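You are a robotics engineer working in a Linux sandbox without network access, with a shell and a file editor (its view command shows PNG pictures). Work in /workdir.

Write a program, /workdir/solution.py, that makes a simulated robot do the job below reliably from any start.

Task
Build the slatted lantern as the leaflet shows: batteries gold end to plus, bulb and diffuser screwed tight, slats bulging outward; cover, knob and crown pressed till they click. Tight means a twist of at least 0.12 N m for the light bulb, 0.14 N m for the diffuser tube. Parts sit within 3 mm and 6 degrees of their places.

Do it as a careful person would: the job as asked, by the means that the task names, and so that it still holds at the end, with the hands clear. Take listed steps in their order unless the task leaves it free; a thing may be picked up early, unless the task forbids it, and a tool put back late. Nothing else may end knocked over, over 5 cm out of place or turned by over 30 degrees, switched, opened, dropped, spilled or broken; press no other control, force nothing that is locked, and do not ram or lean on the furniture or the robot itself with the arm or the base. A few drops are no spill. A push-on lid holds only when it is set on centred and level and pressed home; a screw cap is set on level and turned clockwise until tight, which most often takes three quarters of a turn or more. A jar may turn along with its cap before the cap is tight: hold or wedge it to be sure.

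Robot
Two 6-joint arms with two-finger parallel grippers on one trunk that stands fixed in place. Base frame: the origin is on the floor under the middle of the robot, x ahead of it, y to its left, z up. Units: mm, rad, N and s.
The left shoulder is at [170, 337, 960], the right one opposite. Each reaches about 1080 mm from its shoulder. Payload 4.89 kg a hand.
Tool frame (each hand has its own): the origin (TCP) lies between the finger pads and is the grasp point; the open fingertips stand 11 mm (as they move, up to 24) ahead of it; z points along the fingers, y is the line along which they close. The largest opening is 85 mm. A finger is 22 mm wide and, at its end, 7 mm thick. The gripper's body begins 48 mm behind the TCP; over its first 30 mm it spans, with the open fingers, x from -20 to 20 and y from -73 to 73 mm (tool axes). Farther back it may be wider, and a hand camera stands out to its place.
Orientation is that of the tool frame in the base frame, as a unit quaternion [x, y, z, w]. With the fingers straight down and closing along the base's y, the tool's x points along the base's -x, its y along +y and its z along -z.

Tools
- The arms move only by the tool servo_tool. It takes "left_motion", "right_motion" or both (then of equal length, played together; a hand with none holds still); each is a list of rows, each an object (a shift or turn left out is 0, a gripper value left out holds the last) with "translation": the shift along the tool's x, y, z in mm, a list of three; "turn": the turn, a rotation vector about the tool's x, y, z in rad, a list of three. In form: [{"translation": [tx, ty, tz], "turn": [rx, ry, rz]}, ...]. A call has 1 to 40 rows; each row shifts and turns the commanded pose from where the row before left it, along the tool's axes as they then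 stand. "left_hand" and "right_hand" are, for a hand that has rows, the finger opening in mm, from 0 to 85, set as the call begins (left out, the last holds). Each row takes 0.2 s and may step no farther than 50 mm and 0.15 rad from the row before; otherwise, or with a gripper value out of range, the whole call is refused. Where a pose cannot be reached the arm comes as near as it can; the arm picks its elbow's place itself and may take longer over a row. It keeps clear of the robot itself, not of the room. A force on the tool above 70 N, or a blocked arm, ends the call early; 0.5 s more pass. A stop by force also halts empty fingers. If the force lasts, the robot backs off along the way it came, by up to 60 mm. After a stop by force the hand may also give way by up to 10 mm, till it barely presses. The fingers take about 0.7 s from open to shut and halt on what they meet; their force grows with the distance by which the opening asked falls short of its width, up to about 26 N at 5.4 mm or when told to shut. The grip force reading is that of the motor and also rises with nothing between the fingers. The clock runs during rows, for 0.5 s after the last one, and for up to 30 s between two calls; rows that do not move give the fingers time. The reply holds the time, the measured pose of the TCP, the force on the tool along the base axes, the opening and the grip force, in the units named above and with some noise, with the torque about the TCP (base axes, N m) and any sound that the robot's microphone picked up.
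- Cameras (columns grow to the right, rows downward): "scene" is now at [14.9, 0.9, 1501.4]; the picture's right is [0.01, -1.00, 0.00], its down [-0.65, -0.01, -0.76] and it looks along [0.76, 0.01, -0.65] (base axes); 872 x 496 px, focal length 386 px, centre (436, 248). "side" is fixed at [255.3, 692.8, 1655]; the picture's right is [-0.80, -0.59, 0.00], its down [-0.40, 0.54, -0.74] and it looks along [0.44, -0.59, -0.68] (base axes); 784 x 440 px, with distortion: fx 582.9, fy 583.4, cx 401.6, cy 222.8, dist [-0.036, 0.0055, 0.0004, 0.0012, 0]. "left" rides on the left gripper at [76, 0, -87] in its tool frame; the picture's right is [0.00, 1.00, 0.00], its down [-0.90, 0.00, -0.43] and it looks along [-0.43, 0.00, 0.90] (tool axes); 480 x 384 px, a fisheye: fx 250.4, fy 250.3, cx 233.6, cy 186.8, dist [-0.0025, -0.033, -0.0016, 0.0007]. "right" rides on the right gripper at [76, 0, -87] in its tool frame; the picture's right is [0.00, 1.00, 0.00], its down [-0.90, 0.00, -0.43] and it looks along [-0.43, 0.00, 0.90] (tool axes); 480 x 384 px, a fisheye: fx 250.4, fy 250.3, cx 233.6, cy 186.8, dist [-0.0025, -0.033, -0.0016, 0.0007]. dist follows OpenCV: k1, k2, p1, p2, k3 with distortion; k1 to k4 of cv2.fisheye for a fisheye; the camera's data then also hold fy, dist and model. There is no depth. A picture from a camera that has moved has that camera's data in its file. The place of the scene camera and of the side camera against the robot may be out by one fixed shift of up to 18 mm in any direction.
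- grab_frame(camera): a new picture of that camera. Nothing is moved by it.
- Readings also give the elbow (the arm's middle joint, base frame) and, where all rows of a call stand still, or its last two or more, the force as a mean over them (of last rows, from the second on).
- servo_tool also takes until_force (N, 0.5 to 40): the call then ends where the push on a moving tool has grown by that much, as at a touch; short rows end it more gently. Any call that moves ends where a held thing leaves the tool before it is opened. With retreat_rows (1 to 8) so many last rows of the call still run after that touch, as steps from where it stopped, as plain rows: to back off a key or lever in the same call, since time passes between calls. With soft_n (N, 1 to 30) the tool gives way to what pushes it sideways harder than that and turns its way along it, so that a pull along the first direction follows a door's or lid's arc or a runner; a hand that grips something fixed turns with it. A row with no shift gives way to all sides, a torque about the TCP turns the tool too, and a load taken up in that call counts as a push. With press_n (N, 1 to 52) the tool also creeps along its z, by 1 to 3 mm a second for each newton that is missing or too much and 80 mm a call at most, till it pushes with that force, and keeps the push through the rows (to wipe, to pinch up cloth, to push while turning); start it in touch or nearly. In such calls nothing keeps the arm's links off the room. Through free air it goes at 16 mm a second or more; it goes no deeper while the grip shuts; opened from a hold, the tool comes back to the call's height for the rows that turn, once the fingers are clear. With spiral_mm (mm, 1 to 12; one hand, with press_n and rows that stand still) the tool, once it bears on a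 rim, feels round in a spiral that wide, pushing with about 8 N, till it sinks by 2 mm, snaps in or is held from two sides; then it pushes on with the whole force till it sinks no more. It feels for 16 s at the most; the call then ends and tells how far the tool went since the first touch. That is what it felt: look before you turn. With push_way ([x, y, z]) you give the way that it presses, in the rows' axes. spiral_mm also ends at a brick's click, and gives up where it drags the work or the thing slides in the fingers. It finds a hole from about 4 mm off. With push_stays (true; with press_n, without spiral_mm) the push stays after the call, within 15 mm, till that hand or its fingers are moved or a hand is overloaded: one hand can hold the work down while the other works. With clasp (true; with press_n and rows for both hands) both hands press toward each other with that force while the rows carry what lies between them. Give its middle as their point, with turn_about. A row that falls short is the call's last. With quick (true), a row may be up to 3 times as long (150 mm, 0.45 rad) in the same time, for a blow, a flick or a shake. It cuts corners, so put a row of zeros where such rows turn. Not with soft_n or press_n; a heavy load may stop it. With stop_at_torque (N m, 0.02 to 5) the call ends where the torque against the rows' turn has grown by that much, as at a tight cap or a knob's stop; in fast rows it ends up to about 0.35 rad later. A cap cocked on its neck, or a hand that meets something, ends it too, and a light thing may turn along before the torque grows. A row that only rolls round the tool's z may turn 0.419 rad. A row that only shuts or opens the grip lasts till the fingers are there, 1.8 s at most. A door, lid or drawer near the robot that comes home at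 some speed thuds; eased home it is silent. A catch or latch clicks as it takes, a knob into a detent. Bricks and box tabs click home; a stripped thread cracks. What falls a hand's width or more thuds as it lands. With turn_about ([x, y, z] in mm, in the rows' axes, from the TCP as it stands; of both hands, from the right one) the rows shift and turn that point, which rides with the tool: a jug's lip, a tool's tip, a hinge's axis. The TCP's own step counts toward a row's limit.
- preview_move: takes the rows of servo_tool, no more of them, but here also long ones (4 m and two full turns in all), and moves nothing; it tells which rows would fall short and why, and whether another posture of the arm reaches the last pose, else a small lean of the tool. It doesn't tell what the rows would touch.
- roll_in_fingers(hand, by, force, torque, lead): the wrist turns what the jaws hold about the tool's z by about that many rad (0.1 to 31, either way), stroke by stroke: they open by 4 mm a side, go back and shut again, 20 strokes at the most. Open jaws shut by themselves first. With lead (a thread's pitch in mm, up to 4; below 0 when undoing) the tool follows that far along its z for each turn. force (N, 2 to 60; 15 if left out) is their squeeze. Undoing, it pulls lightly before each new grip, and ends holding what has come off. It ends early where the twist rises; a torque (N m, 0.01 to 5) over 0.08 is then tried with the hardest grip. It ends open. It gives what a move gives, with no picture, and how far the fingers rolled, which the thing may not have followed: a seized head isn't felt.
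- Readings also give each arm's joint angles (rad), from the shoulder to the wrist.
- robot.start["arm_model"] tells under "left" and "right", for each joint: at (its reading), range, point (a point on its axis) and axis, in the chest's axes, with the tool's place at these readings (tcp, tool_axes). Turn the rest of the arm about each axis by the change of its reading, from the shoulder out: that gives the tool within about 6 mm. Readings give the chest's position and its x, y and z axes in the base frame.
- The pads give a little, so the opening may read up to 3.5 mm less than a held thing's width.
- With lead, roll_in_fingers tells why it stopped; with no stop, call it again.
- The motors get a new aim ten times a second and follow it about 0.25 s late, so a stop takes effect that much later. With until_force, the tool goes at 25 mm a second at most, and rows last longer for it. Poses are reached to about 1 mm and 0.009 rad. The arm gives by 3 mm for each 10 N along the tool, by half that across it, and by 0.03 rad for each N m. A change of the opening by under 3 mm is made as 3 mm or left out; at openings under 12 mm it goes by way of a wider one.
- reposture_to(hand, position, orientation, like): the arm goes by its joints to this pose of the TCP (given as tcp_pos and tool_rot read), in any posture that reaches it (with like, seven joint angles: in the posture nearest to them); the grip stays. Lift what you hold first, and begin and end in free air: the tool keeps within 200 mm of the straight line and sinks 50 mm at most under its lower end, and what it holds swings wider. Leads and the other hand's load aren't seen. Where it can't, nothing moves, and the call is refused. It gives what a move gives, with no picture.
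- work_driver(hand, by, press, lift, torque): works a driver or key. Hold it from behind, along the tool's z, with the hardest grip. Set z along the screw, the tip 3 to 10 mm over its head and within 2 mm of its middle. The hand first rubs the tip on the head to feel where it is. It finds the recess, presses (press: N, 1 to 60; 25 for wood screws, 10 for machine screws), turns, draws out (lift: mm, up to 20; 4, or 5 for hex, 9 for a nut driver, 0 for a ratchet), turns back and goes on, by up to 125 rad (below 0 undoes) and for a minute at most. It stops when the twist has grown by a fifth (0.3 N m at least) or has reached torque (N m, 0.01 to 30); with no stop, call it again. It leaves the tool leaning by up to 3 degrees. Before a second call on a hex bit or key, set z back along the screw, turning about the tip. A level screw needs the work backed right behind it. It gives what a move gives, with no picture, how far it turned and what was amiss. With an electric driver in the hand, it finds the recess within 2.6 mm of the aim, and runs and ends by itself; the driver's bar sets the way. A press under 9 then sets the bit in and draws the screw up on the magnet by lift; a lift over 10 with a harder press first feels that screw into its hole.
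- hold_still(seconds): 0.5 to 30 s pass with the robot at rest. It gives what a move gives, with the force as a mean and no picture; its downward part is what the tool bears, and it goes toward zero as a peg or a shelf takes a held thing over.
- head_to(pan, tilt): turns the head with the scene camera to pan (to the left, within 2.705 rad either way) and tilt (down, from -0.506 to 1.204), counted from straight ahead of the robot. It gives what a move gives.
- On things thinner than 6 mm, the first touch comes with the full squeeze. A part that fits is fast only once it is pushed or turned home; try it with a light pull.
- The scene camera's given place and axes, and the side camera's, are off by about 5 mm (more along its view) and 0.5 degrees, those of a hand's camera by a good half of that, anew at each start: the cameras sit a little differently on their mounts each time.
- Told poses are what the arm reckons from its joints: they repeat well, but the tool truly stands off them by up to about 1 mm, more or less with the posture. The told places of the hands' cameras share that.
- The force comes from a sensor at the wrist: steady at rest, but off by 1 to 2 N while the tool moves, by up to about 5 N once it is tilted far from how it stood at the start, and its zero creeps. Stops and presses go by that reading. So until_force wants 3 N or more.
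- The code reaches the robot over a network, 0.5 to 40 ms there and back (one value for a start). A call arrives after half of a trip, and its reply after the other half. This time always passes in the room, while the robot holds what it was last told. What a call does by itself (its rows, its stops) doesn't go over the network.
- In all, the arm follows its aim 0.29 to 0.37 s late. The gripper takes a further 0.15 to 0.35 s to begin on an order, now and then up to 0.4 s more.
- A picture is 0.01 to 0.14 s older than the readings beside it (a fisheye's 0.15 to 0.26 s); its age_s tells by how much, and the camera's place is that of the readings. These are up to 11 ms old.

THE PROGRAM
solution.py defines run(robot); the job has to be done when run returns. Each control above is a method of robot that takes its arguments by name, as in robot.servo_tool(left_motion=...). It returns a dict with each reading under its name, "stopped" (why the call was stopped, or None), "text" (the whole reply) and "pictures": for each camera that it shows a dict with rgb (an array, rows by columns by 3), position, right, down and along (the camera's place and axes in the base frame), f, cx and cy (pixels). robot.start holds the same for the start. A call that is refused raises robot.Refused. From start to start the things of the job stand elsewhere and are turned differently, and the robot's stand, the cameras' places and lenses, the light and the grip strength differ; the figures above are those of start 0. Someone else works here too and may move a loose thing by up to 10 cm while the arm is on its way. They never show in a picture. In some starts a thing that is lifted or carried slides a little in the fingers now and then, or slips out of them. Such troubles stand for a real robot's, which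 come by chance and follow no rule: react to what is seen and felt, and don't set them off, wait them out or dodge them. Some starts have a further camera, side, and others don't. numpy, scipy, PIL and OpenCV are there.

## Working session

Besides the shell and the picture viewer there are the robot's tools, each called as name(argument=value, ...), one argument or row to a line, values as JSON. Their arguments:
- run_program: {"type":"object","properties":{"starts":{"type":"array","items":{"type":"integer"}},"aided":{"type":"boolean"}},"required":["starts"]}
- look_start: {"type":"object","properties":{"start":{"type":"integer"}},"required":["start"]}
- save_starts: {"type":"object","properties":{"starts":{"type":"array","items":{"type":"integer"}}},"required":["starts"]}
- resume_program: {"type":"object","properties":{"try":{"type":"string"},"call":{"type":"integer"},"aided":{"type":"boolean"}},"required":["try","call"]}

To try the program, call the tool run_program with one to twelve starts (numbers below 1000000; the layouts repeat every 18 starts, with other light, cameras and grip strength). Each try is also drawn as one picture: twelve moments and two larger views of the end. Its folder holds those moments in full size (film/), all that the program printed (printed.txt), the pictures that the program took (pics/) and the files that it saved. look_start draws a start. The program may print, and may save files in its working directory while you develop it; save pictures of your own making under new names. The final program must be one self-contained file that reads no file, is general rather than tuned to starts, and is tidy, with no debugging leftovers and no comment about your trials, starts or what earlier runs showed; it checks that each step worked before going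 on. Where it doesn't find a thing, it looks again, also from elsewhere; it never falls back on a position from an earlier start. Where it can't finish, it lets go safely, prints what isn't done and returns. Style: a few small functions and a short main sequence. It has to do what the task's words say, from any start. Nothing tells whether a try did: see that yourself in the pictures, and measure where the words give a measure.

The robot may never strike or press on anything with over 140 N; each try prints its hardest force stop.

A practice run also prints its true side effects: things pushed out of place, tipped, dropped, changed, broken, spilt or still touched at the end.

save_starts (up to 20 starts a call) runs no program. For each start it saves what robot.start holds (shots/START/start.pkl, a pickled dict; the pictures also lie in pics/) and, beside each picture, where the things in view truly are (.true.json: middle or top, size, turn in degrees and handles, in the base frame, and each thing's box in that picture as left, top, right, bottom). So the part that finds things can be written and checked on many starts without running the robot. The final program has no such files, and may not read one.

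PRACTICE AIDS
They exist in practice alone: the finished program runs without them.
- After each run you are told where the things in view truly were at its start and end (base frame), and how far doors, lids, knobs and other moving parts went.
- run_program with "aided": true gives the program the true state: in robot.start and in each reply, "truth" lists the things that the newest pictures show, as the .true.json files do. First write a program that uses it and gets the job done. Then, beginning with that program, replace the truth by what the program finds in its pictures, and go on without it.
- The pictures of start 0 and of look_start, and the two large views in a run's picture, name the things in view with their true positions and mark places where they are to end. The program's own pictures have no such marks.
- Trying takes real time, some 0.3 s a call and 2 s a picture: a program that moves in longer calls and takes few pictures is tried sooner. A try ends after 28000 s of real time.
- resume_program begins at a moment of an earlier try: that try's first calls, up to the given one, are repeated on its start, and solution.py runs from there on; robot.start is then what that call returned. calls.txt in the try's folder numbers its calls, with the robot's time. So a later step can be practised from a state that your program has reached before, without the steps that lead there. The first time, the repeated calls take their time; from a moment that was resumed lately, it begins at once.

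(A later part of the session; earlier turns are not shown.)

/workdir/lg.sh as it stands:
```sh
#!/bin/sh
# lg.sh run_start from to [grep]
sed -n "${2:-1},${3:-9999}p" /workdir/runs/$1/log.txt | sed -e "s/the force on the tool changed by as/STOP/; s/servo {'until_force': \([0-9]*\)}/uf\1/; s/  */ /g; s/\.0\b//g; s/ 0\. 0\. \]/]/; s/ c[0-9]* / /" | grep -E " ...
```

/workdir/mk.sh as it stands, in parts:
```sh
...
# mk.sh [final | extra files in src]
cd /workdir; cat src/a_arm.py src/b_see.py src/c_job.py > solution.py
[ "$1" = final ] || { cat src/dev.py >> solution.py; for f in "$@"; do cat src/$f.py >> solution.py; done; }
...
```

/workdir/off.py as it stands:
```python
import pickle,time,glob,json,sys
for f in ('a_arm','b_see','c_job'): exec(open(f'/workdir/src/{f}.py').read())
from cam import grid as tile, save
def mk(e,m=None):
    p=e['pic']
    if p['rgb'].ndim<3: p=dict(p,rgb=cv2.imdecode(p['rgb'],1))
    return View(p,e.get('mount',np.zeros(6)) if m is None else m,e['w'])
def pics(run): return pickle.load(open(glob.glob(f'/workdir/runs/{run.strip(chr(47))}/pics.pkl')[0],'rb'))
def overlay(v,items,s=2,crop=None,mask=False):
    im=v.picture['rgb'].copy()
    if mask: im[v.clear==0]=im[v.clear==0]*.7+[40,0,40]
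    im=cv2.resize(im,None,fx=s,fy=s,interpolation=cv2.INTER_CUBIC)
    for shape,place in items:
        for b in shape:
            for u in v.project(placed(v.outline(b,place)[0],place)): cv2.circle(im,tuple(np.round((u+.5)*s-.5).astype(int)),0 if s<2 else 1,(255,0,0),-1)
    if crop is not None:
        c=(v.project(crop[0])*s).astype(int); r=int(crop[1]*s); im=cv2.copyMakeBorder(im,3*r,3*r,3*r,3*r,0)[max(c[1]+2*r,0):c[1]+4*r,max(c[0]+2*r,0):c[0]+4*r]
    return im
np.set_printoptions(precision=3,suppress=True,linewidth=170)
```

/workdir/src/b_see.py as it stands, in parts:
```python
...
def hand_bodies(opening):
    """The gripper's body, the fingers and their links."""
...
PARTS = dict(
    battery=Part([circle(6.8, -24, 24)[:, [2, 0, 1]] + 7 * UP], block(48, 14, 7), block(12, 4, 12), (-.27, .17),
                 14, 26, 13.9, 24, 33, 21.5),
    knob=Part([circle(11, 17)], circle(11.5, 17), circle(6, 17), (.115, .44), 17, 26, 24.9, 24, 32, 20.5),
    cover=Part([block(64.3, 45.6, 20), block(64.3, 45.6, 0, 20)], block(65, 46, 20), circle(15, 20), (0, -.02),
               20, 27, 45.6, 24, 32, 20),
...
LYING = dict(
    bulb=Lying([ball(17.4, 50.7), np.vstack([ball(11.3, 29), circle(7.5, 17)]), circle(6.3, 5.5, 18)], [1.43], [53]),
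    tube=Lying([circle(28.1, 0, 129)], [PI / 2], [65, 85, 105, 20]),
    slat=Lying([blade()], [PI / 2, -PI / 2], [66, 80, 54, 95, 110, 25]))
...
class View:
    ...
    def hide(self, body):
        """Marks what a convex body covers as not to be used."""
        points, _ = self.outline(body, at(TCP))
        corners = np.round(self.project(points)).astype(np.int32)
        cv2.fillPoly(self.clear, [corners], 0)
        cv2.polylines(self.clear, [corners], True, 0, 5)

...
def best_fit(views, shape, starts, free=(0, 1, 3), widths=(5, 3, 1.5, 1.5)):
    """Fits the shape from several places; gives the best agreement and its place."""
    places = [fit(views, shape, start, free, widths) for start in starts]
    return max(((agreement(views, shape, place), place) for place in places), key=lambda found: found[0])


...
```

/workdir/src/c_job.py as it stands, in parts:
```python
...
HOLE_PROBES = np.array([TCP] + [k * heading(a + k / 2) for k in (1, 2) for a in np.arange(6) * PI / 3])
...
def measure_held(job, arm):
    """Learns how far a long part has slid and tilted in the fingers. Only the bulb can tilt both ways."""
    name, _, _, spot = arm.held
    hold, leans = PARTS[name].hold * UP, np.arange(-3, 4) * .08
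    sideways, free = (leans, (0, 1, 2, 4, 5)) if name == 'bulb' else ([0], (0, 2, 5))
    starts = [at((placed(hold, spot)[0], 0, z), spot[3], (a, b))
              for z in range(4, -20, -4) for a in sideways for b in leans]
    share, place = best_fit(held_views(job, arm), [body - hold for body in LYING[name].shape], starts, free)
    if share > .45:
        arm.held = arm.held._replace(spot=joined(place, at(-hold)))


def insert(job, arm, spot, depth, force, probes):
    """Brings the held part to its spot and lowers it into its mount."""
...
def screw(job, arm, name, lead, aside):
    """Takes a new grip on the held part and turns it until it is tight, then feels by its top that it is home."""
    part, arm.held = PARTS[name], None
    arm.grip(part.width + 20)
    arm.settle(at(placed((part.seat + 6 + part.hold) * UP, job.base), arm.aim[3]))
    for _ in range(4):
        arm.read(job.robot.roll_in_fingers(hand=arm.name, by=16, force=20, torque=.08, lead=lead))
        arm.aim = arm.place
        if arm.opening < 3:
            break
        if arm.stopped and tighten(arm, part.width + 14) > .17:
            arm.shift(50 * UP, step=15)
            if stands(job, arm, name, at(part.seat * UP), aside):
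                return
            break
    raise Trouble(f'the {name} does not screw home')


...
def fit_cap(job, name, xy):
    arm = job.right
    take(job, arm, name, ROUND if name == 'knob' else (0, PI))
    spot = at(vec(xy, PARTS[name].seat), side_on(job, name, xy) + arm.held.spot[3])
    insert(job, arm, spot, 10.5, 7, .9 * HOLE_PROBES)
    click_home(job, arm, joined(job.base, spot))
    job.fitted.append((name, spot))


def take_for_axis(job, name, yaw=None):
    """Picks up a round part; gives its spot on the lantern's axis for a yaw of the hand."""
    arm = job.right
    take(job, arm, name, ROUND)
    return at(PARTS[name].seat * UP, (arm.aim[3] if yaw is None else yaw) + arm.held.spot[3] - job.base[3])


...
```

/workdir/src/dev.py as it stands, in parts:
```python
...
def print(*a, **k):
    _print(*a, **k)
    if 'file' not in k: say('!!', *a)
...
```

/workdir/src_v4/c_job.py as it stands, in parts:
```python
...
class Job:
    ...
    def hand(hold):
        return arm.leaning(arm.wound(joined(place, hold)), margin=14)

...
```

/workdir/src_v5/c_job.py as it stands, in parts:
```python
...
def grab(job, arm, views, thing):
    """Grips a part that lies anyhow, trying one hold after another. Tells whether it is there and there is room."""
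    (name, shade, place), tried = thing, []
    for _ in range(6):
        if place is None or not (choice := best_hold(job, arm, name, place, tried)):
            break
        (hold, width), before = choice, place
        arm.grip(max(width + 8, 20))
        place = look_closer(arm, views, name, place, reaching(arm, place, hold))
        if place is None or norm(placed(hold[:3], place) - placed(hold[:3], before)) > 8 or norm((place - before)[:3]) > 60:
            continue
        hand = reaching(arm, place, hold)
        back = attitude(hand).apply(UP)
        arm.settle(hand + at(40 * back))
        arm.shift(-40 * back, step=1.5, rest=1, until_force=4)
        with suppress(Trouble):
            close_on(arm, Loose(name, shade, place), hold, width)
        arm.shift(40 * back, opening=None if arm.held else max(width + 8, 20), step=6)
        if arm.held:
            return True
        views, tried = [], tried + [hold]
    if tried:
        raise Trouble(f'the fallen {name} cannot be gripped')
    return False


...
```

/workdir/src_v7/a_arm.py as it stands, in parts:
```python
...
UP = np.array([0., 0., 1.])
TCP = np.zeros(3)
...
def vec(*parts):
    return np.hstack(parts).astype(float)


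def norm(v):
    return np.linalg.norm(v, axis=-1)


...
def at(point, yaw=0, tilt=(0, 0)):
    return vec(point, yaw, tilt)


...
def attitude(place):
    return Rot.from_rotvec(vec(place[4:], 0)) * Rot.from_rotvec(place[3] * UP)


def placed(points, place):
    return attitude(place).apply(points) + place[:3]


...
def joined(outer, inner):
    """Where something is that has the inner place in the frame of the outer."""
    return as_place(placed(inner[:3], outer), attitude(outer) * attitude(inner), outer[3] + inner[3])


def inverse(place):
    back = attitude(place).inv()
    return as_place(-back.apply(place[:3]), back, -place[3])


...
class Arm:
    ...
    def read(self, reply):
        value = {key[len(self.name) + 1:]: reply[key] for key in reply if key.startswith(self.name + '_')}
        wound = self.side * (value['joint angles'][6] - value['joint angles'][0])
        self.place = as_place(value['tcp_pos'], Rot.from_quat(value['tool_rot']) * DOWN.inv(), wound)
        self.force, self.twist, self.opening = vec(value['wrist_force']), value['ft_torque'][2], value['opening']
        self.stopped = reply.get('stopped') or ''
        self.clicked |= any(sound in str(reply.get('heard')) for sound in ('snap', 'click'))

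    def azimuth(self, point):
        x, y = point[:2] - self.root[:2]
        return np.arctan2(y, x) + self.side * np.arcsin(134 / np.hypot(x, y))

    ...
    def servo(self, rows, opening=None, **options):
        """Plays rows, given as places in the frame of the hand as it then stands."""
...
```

```bash
cd /workdir; cat > t49.py <<'EOF'
from off import *
def views_of(E):
    V=[]
    for e in E:
        v=mk(e); H=e['place']; v.eye,v.axes=placed(v.eye,inverse(H)),attitude(H).inv().as_matrix()@v.axes
        for b in hand_bodies(e['w']): v.hide(b)
        V.append(v)
    return V
def fits(V,name,spot):
    hold, leans = PARTS[name].hold * UP, np.arange(-3, 4) * .08
    sideways, free = (leans, (0, 1, 2, 4, 5)) if name == 'bulb' else ([0], (0, 2, 5))
    starts = [at((placed(hold, spot)[0], 0, z), spot[3], (a, b)) for z in range(4, -20, -4) for a in sideways for b in leans]
    share, place = best_fit(V, [body - hold for body in LYING[name].shape], starts, free)
    return share, joined(place, at(-hold))
if __name__=='__main__':
    rows=[]
    for s in (9,3,4,7,8,13):
        P=pics(f'028_start{s}'); E=[e for e in P if e['caller']=='held_views' and e['held'][0]=='bulb']
        for k in range(0,len(E),4):
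            V=views_of(E[k:k+4]); sh,p=fits(V,'bulb',E[k]['held'][3]); print(s,round(sh,2),p)
            if s==9: rows.append(np.hstack([overlay(v,[(LYING['bulb'].shape,p)],s=3,crop=(placed(vec(0,0,30),p),52),mask=True) for v in V]))
    P=pics('028_start9'); pl=vec(880,-160,767)
    rows.append(np.hstack([overlay(mk(P[i]),[],s=3,crop=(pl,52)) for i in (46,49,50,51)]))
    cv2.imwrite('tmp.png',np.vstack(rows)[:,:,::-1])
EOF
python3 t49.py; ./lg.sh 028_start9 | awk '/does not go onto/{f=1} f' | head -14
```

```text
9 0.43 [ -5.177  -2.16  -48.485  -0.6    -0.043   0.112]
9 0.4 [ -4.559  -2.033 -47.743  -0.6    -0.041   0.064]
[643s p43] !! fit_bulb: the bulb does not go onto its mount
[651s p43] carried to z 100
[672s p45] base [786.35 -2.52] 0.0882 0.96 
[672s p45] find_base [786.35 -2.52 740.57 0.09]
[681s p49] fallen bulb 8
[681s p49] guess 0.73 1 [ 880. -160. 767.] tilt 106 
[681s p49] guess 0.6 1 [ 909. -149. 756.] tilt 69 
[681s p49] guess 0.54 1 [ 906. -166. 758.] tilt 77 
[702s p52] survey ba[ 781 -365] ba[ 730 -365] kn[ 731 -181] co[ 750 -266] tu[ 936 -186] cr[ 897 -336]
[702s p52] RETRIEVED False
[710s p55] survey ba[ 780 -365] ba[ 731 -365] kn[ 731 -181] co[ 750 -266] tu[ 935 -185] cr[ 897 -336]
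[719s p58] survey ba[ 731 -365] ba[ 781 -365] kn[ 731 -182] co[ 750 -266] tu[ 936 -186] cr[ 897 -336]
[728s p61] survey ba[ 780 -365] ba[ 730 -365] kn[ 731 -181] co[ 750 -266] tu[ 934 -186] cr[ 897 -336]
[728s p61] !! fit_bulb: the bulb is not to be seenTraceback (most recent call last):
  File "/workdir/t49.py", line 18, in <module>
    P=pics(f'028_start{s}'); E=[e for e in P if e['caller']=='held_views' and e['held'][0]=='bulb']
                                                                              ~~~~~~~~~^^^
TypeError: 'NoneType' object is not subscriptable
```

View /workdir/tmp.png

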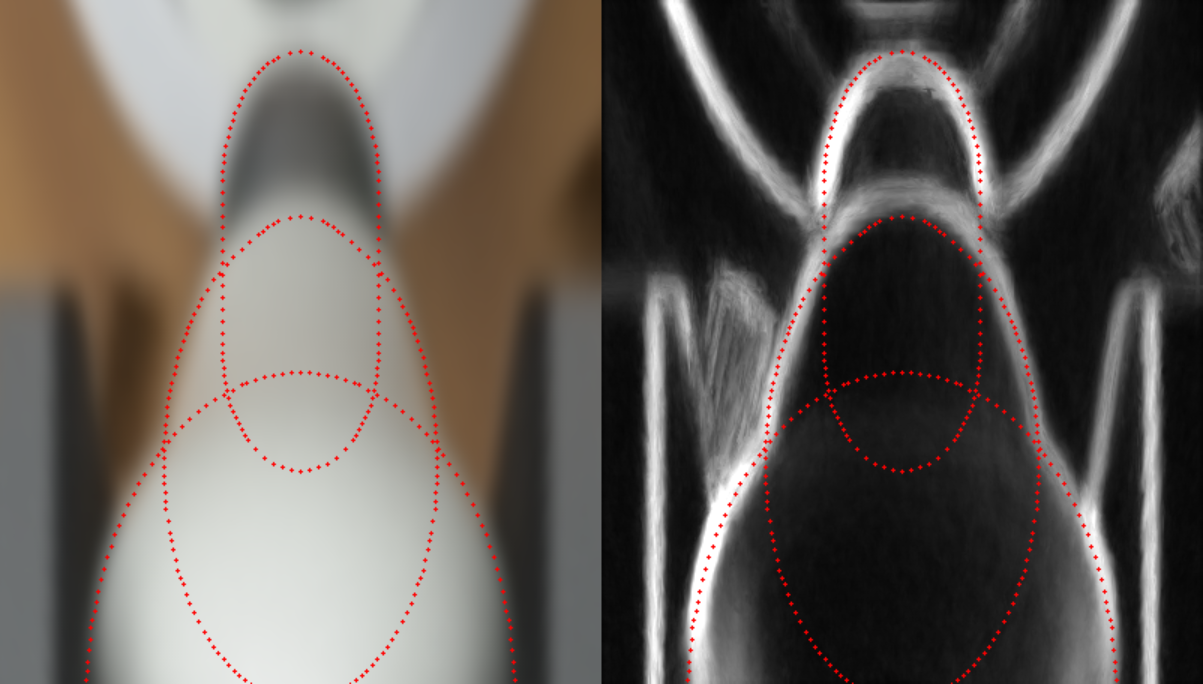

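```bash
cd /workdir; sed -i "s/e\['caller'\]=='held_views' and e\['held'\]\[0\]/e['caller']=='held_views' and e['held'] and e['held'][0]/" t49.py; python3 t49.py
```

```text
9 0.43 [ -5.177  -2.16  -48.485  -0.6    -0.043   0.112]
9 0.4 [ -4.559  -2.033 -47.743  -0.6    -0.041   0.064]
3 0.59 [ -3.479  -4.265 -47.881   0.293  -0.091   0.073]
4 0.54 [ -6.191  -0.047 -47.87    0.901   0.005   0.12 ]
7 0.57 [  2.575   8.689 -47.622   0.295   0.17   -0.032]
8 0.45 [ -0.488  11.209 -46.865  -0.298   0.216   0.005]
13 0.48 [ -7.377  -3.043 -47.447   0.595  -0.061   0.158]
```

View /workdir/tmp.png

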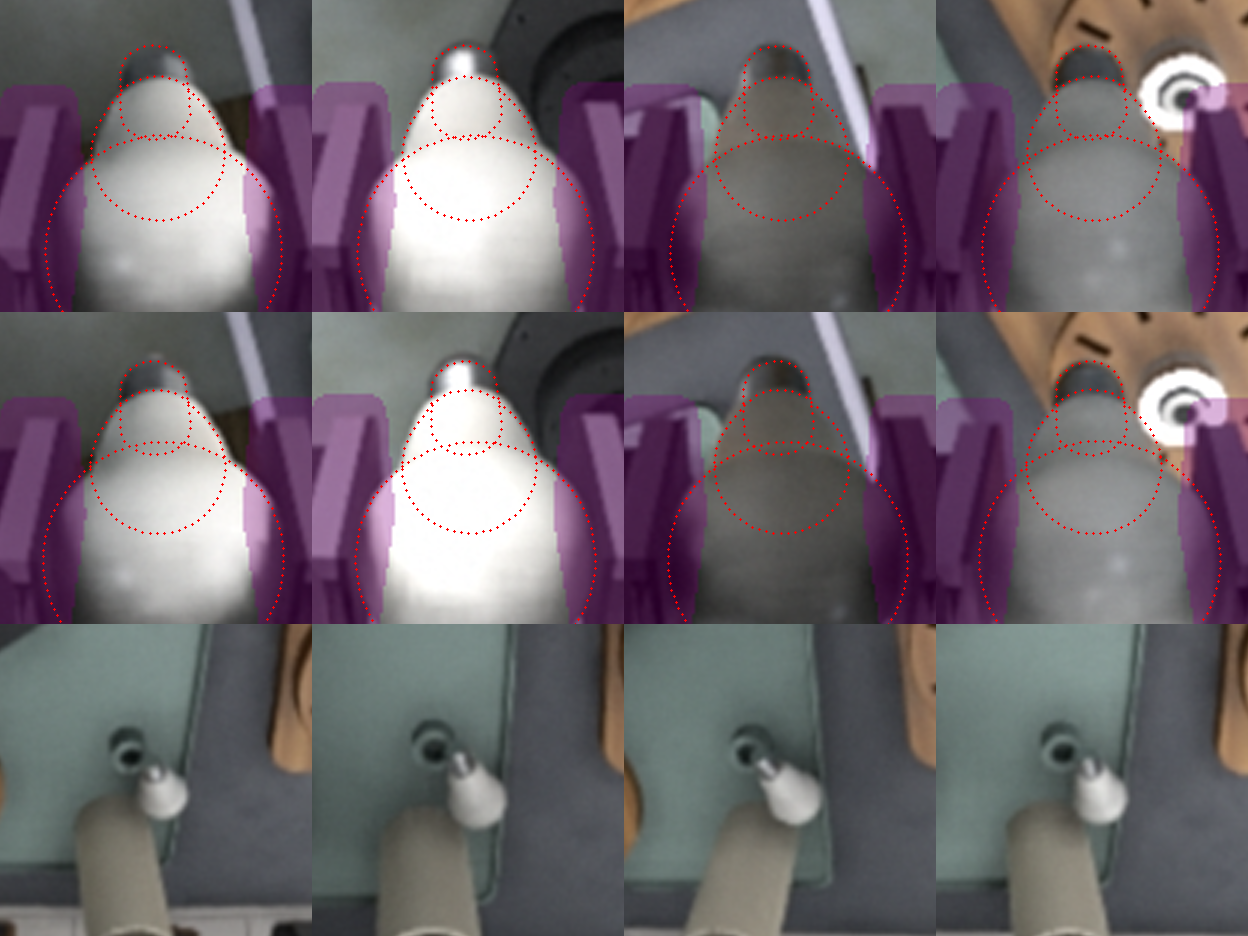

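```bash
cd /workdir; python3 - <<'EOF'
def sub(path, old, new):
    s = open(path).read(); assert s.count(old) == 1, (old, s.count(old)); open(path, 'w').write(s.replace(old, new))
C = 'src/c_job.py'
sub(C, "(leans, (0, 1, 2, 4, 5)) if name", "(leans, (0, 2, 4, 5)) if name")
sub(C, "    if share > .45:\n        arm.held = arm.held._replace(spot=joined", "    if share > .3:\n        arm.held = arm.held._replace(spot=joined")
sub(C, '''    arm = job.right
    spot = take_for_axis(job, 'bulb', arm.azimuth(job.base) + 2.6)
    insert(job, arm, spot, 7.5, 7, .9 * HOLE_PROBES)
    if norm(arm.aim[4:]) < .03:
        arm.servo([at(TCP, -.2)] * 25, press_n=6)
''', '''    arm, spot = job.right, take_for_axis(job, 'bulb')
    insert(job, arm, spot, 7.5, 7, .9 * HOLE_PROBES)
''')
sub(C, '''def take_for_axis(job, name, yaw=None):
    """Picks up a round part; gives its spot on the lantern's axis for a yaw of the hand."""''',
'''def take_for_axis(job, name):
    """Picks up a round part; gives its spot on the lantern's axis, turned as it is held."""''')
sub(C, "(arm.aim[3] if yaw is None else yaw) + arm.held.spot[3]", "arm.aim[3] + arm.held.spot[3]")
sub(C, '''    for _ in range(4):
        arm.read(job.robot.roll''', '''    for _ in range(6):
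        arm.read(job.robot.roll''')
EOF
sed -i 's/(0, 1, 2, 4, 5)) if name/(0, 2, 4, 5)) if name/' t49.py; python3 t49.py; ./mk.sh; sed -n '/^def screw/,/^# ---/p' src/c_job.py
```

```text
9 0.44 [ -5.19   -2.202 -48.511  -0.6    -0.046   0.113]
9 0.39 [ -3.933  -2.715 -48.086  -0.6    -0.057   0.063]
3 0.59 [ -3.43   -4.203 -48.004   0.293  -0.088   0.075]
4 0.53 [ -6.264  -0.119 -48.073   0.901  -0.002   0.129]
7 0.53 [  2.379   9.212 -47.503   0.295   0.193  -0.024]
8 0.37 [ -1.112  10.955 -45.956  -0.298   0.23    0.011]
13 0.48 [ -7.41   -3.152 -47.571   0.595  -0.066   0.163]
def screw(job, arm, name, lead, aside):
    """Takes a new grip on the held part and turns it until it is tight, then feels by its top that it is home."""
    part, arm.held = PARTS[name], None
    arm.grip(part.width + 20)
    arm.settle(at(placed((part.seat + 6 + part.hold) * UP, job.base), arm.aim[3]))
    for _ in range(6):
        arm.read(job.robot.roll_in_fingers(hand=arm.name, by=16, force=20, torque=.08, lead=lead))
        arm.aim = arm.place
        if arm.opening < 3:
            break
        if arm.stopped and tighten(arm, part.width + 14) > .17:
            arm.shift(50 * UP, step=15)
            if stands(job, arm, name, at(part.seat * UP), aside):
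                return
            break
    raise Trouble(f'the {name} does not screw home')


# ---------------------------------------------------------------- the steps
```

```bash
cd /workdir; sed -i 's/(leans, (0, 2, 4, 5)) if name/(leans, (0, 1, 2, 4, 5)) if name/' src/c_job.py; ./mk.sh
```

```text
(no output)
```

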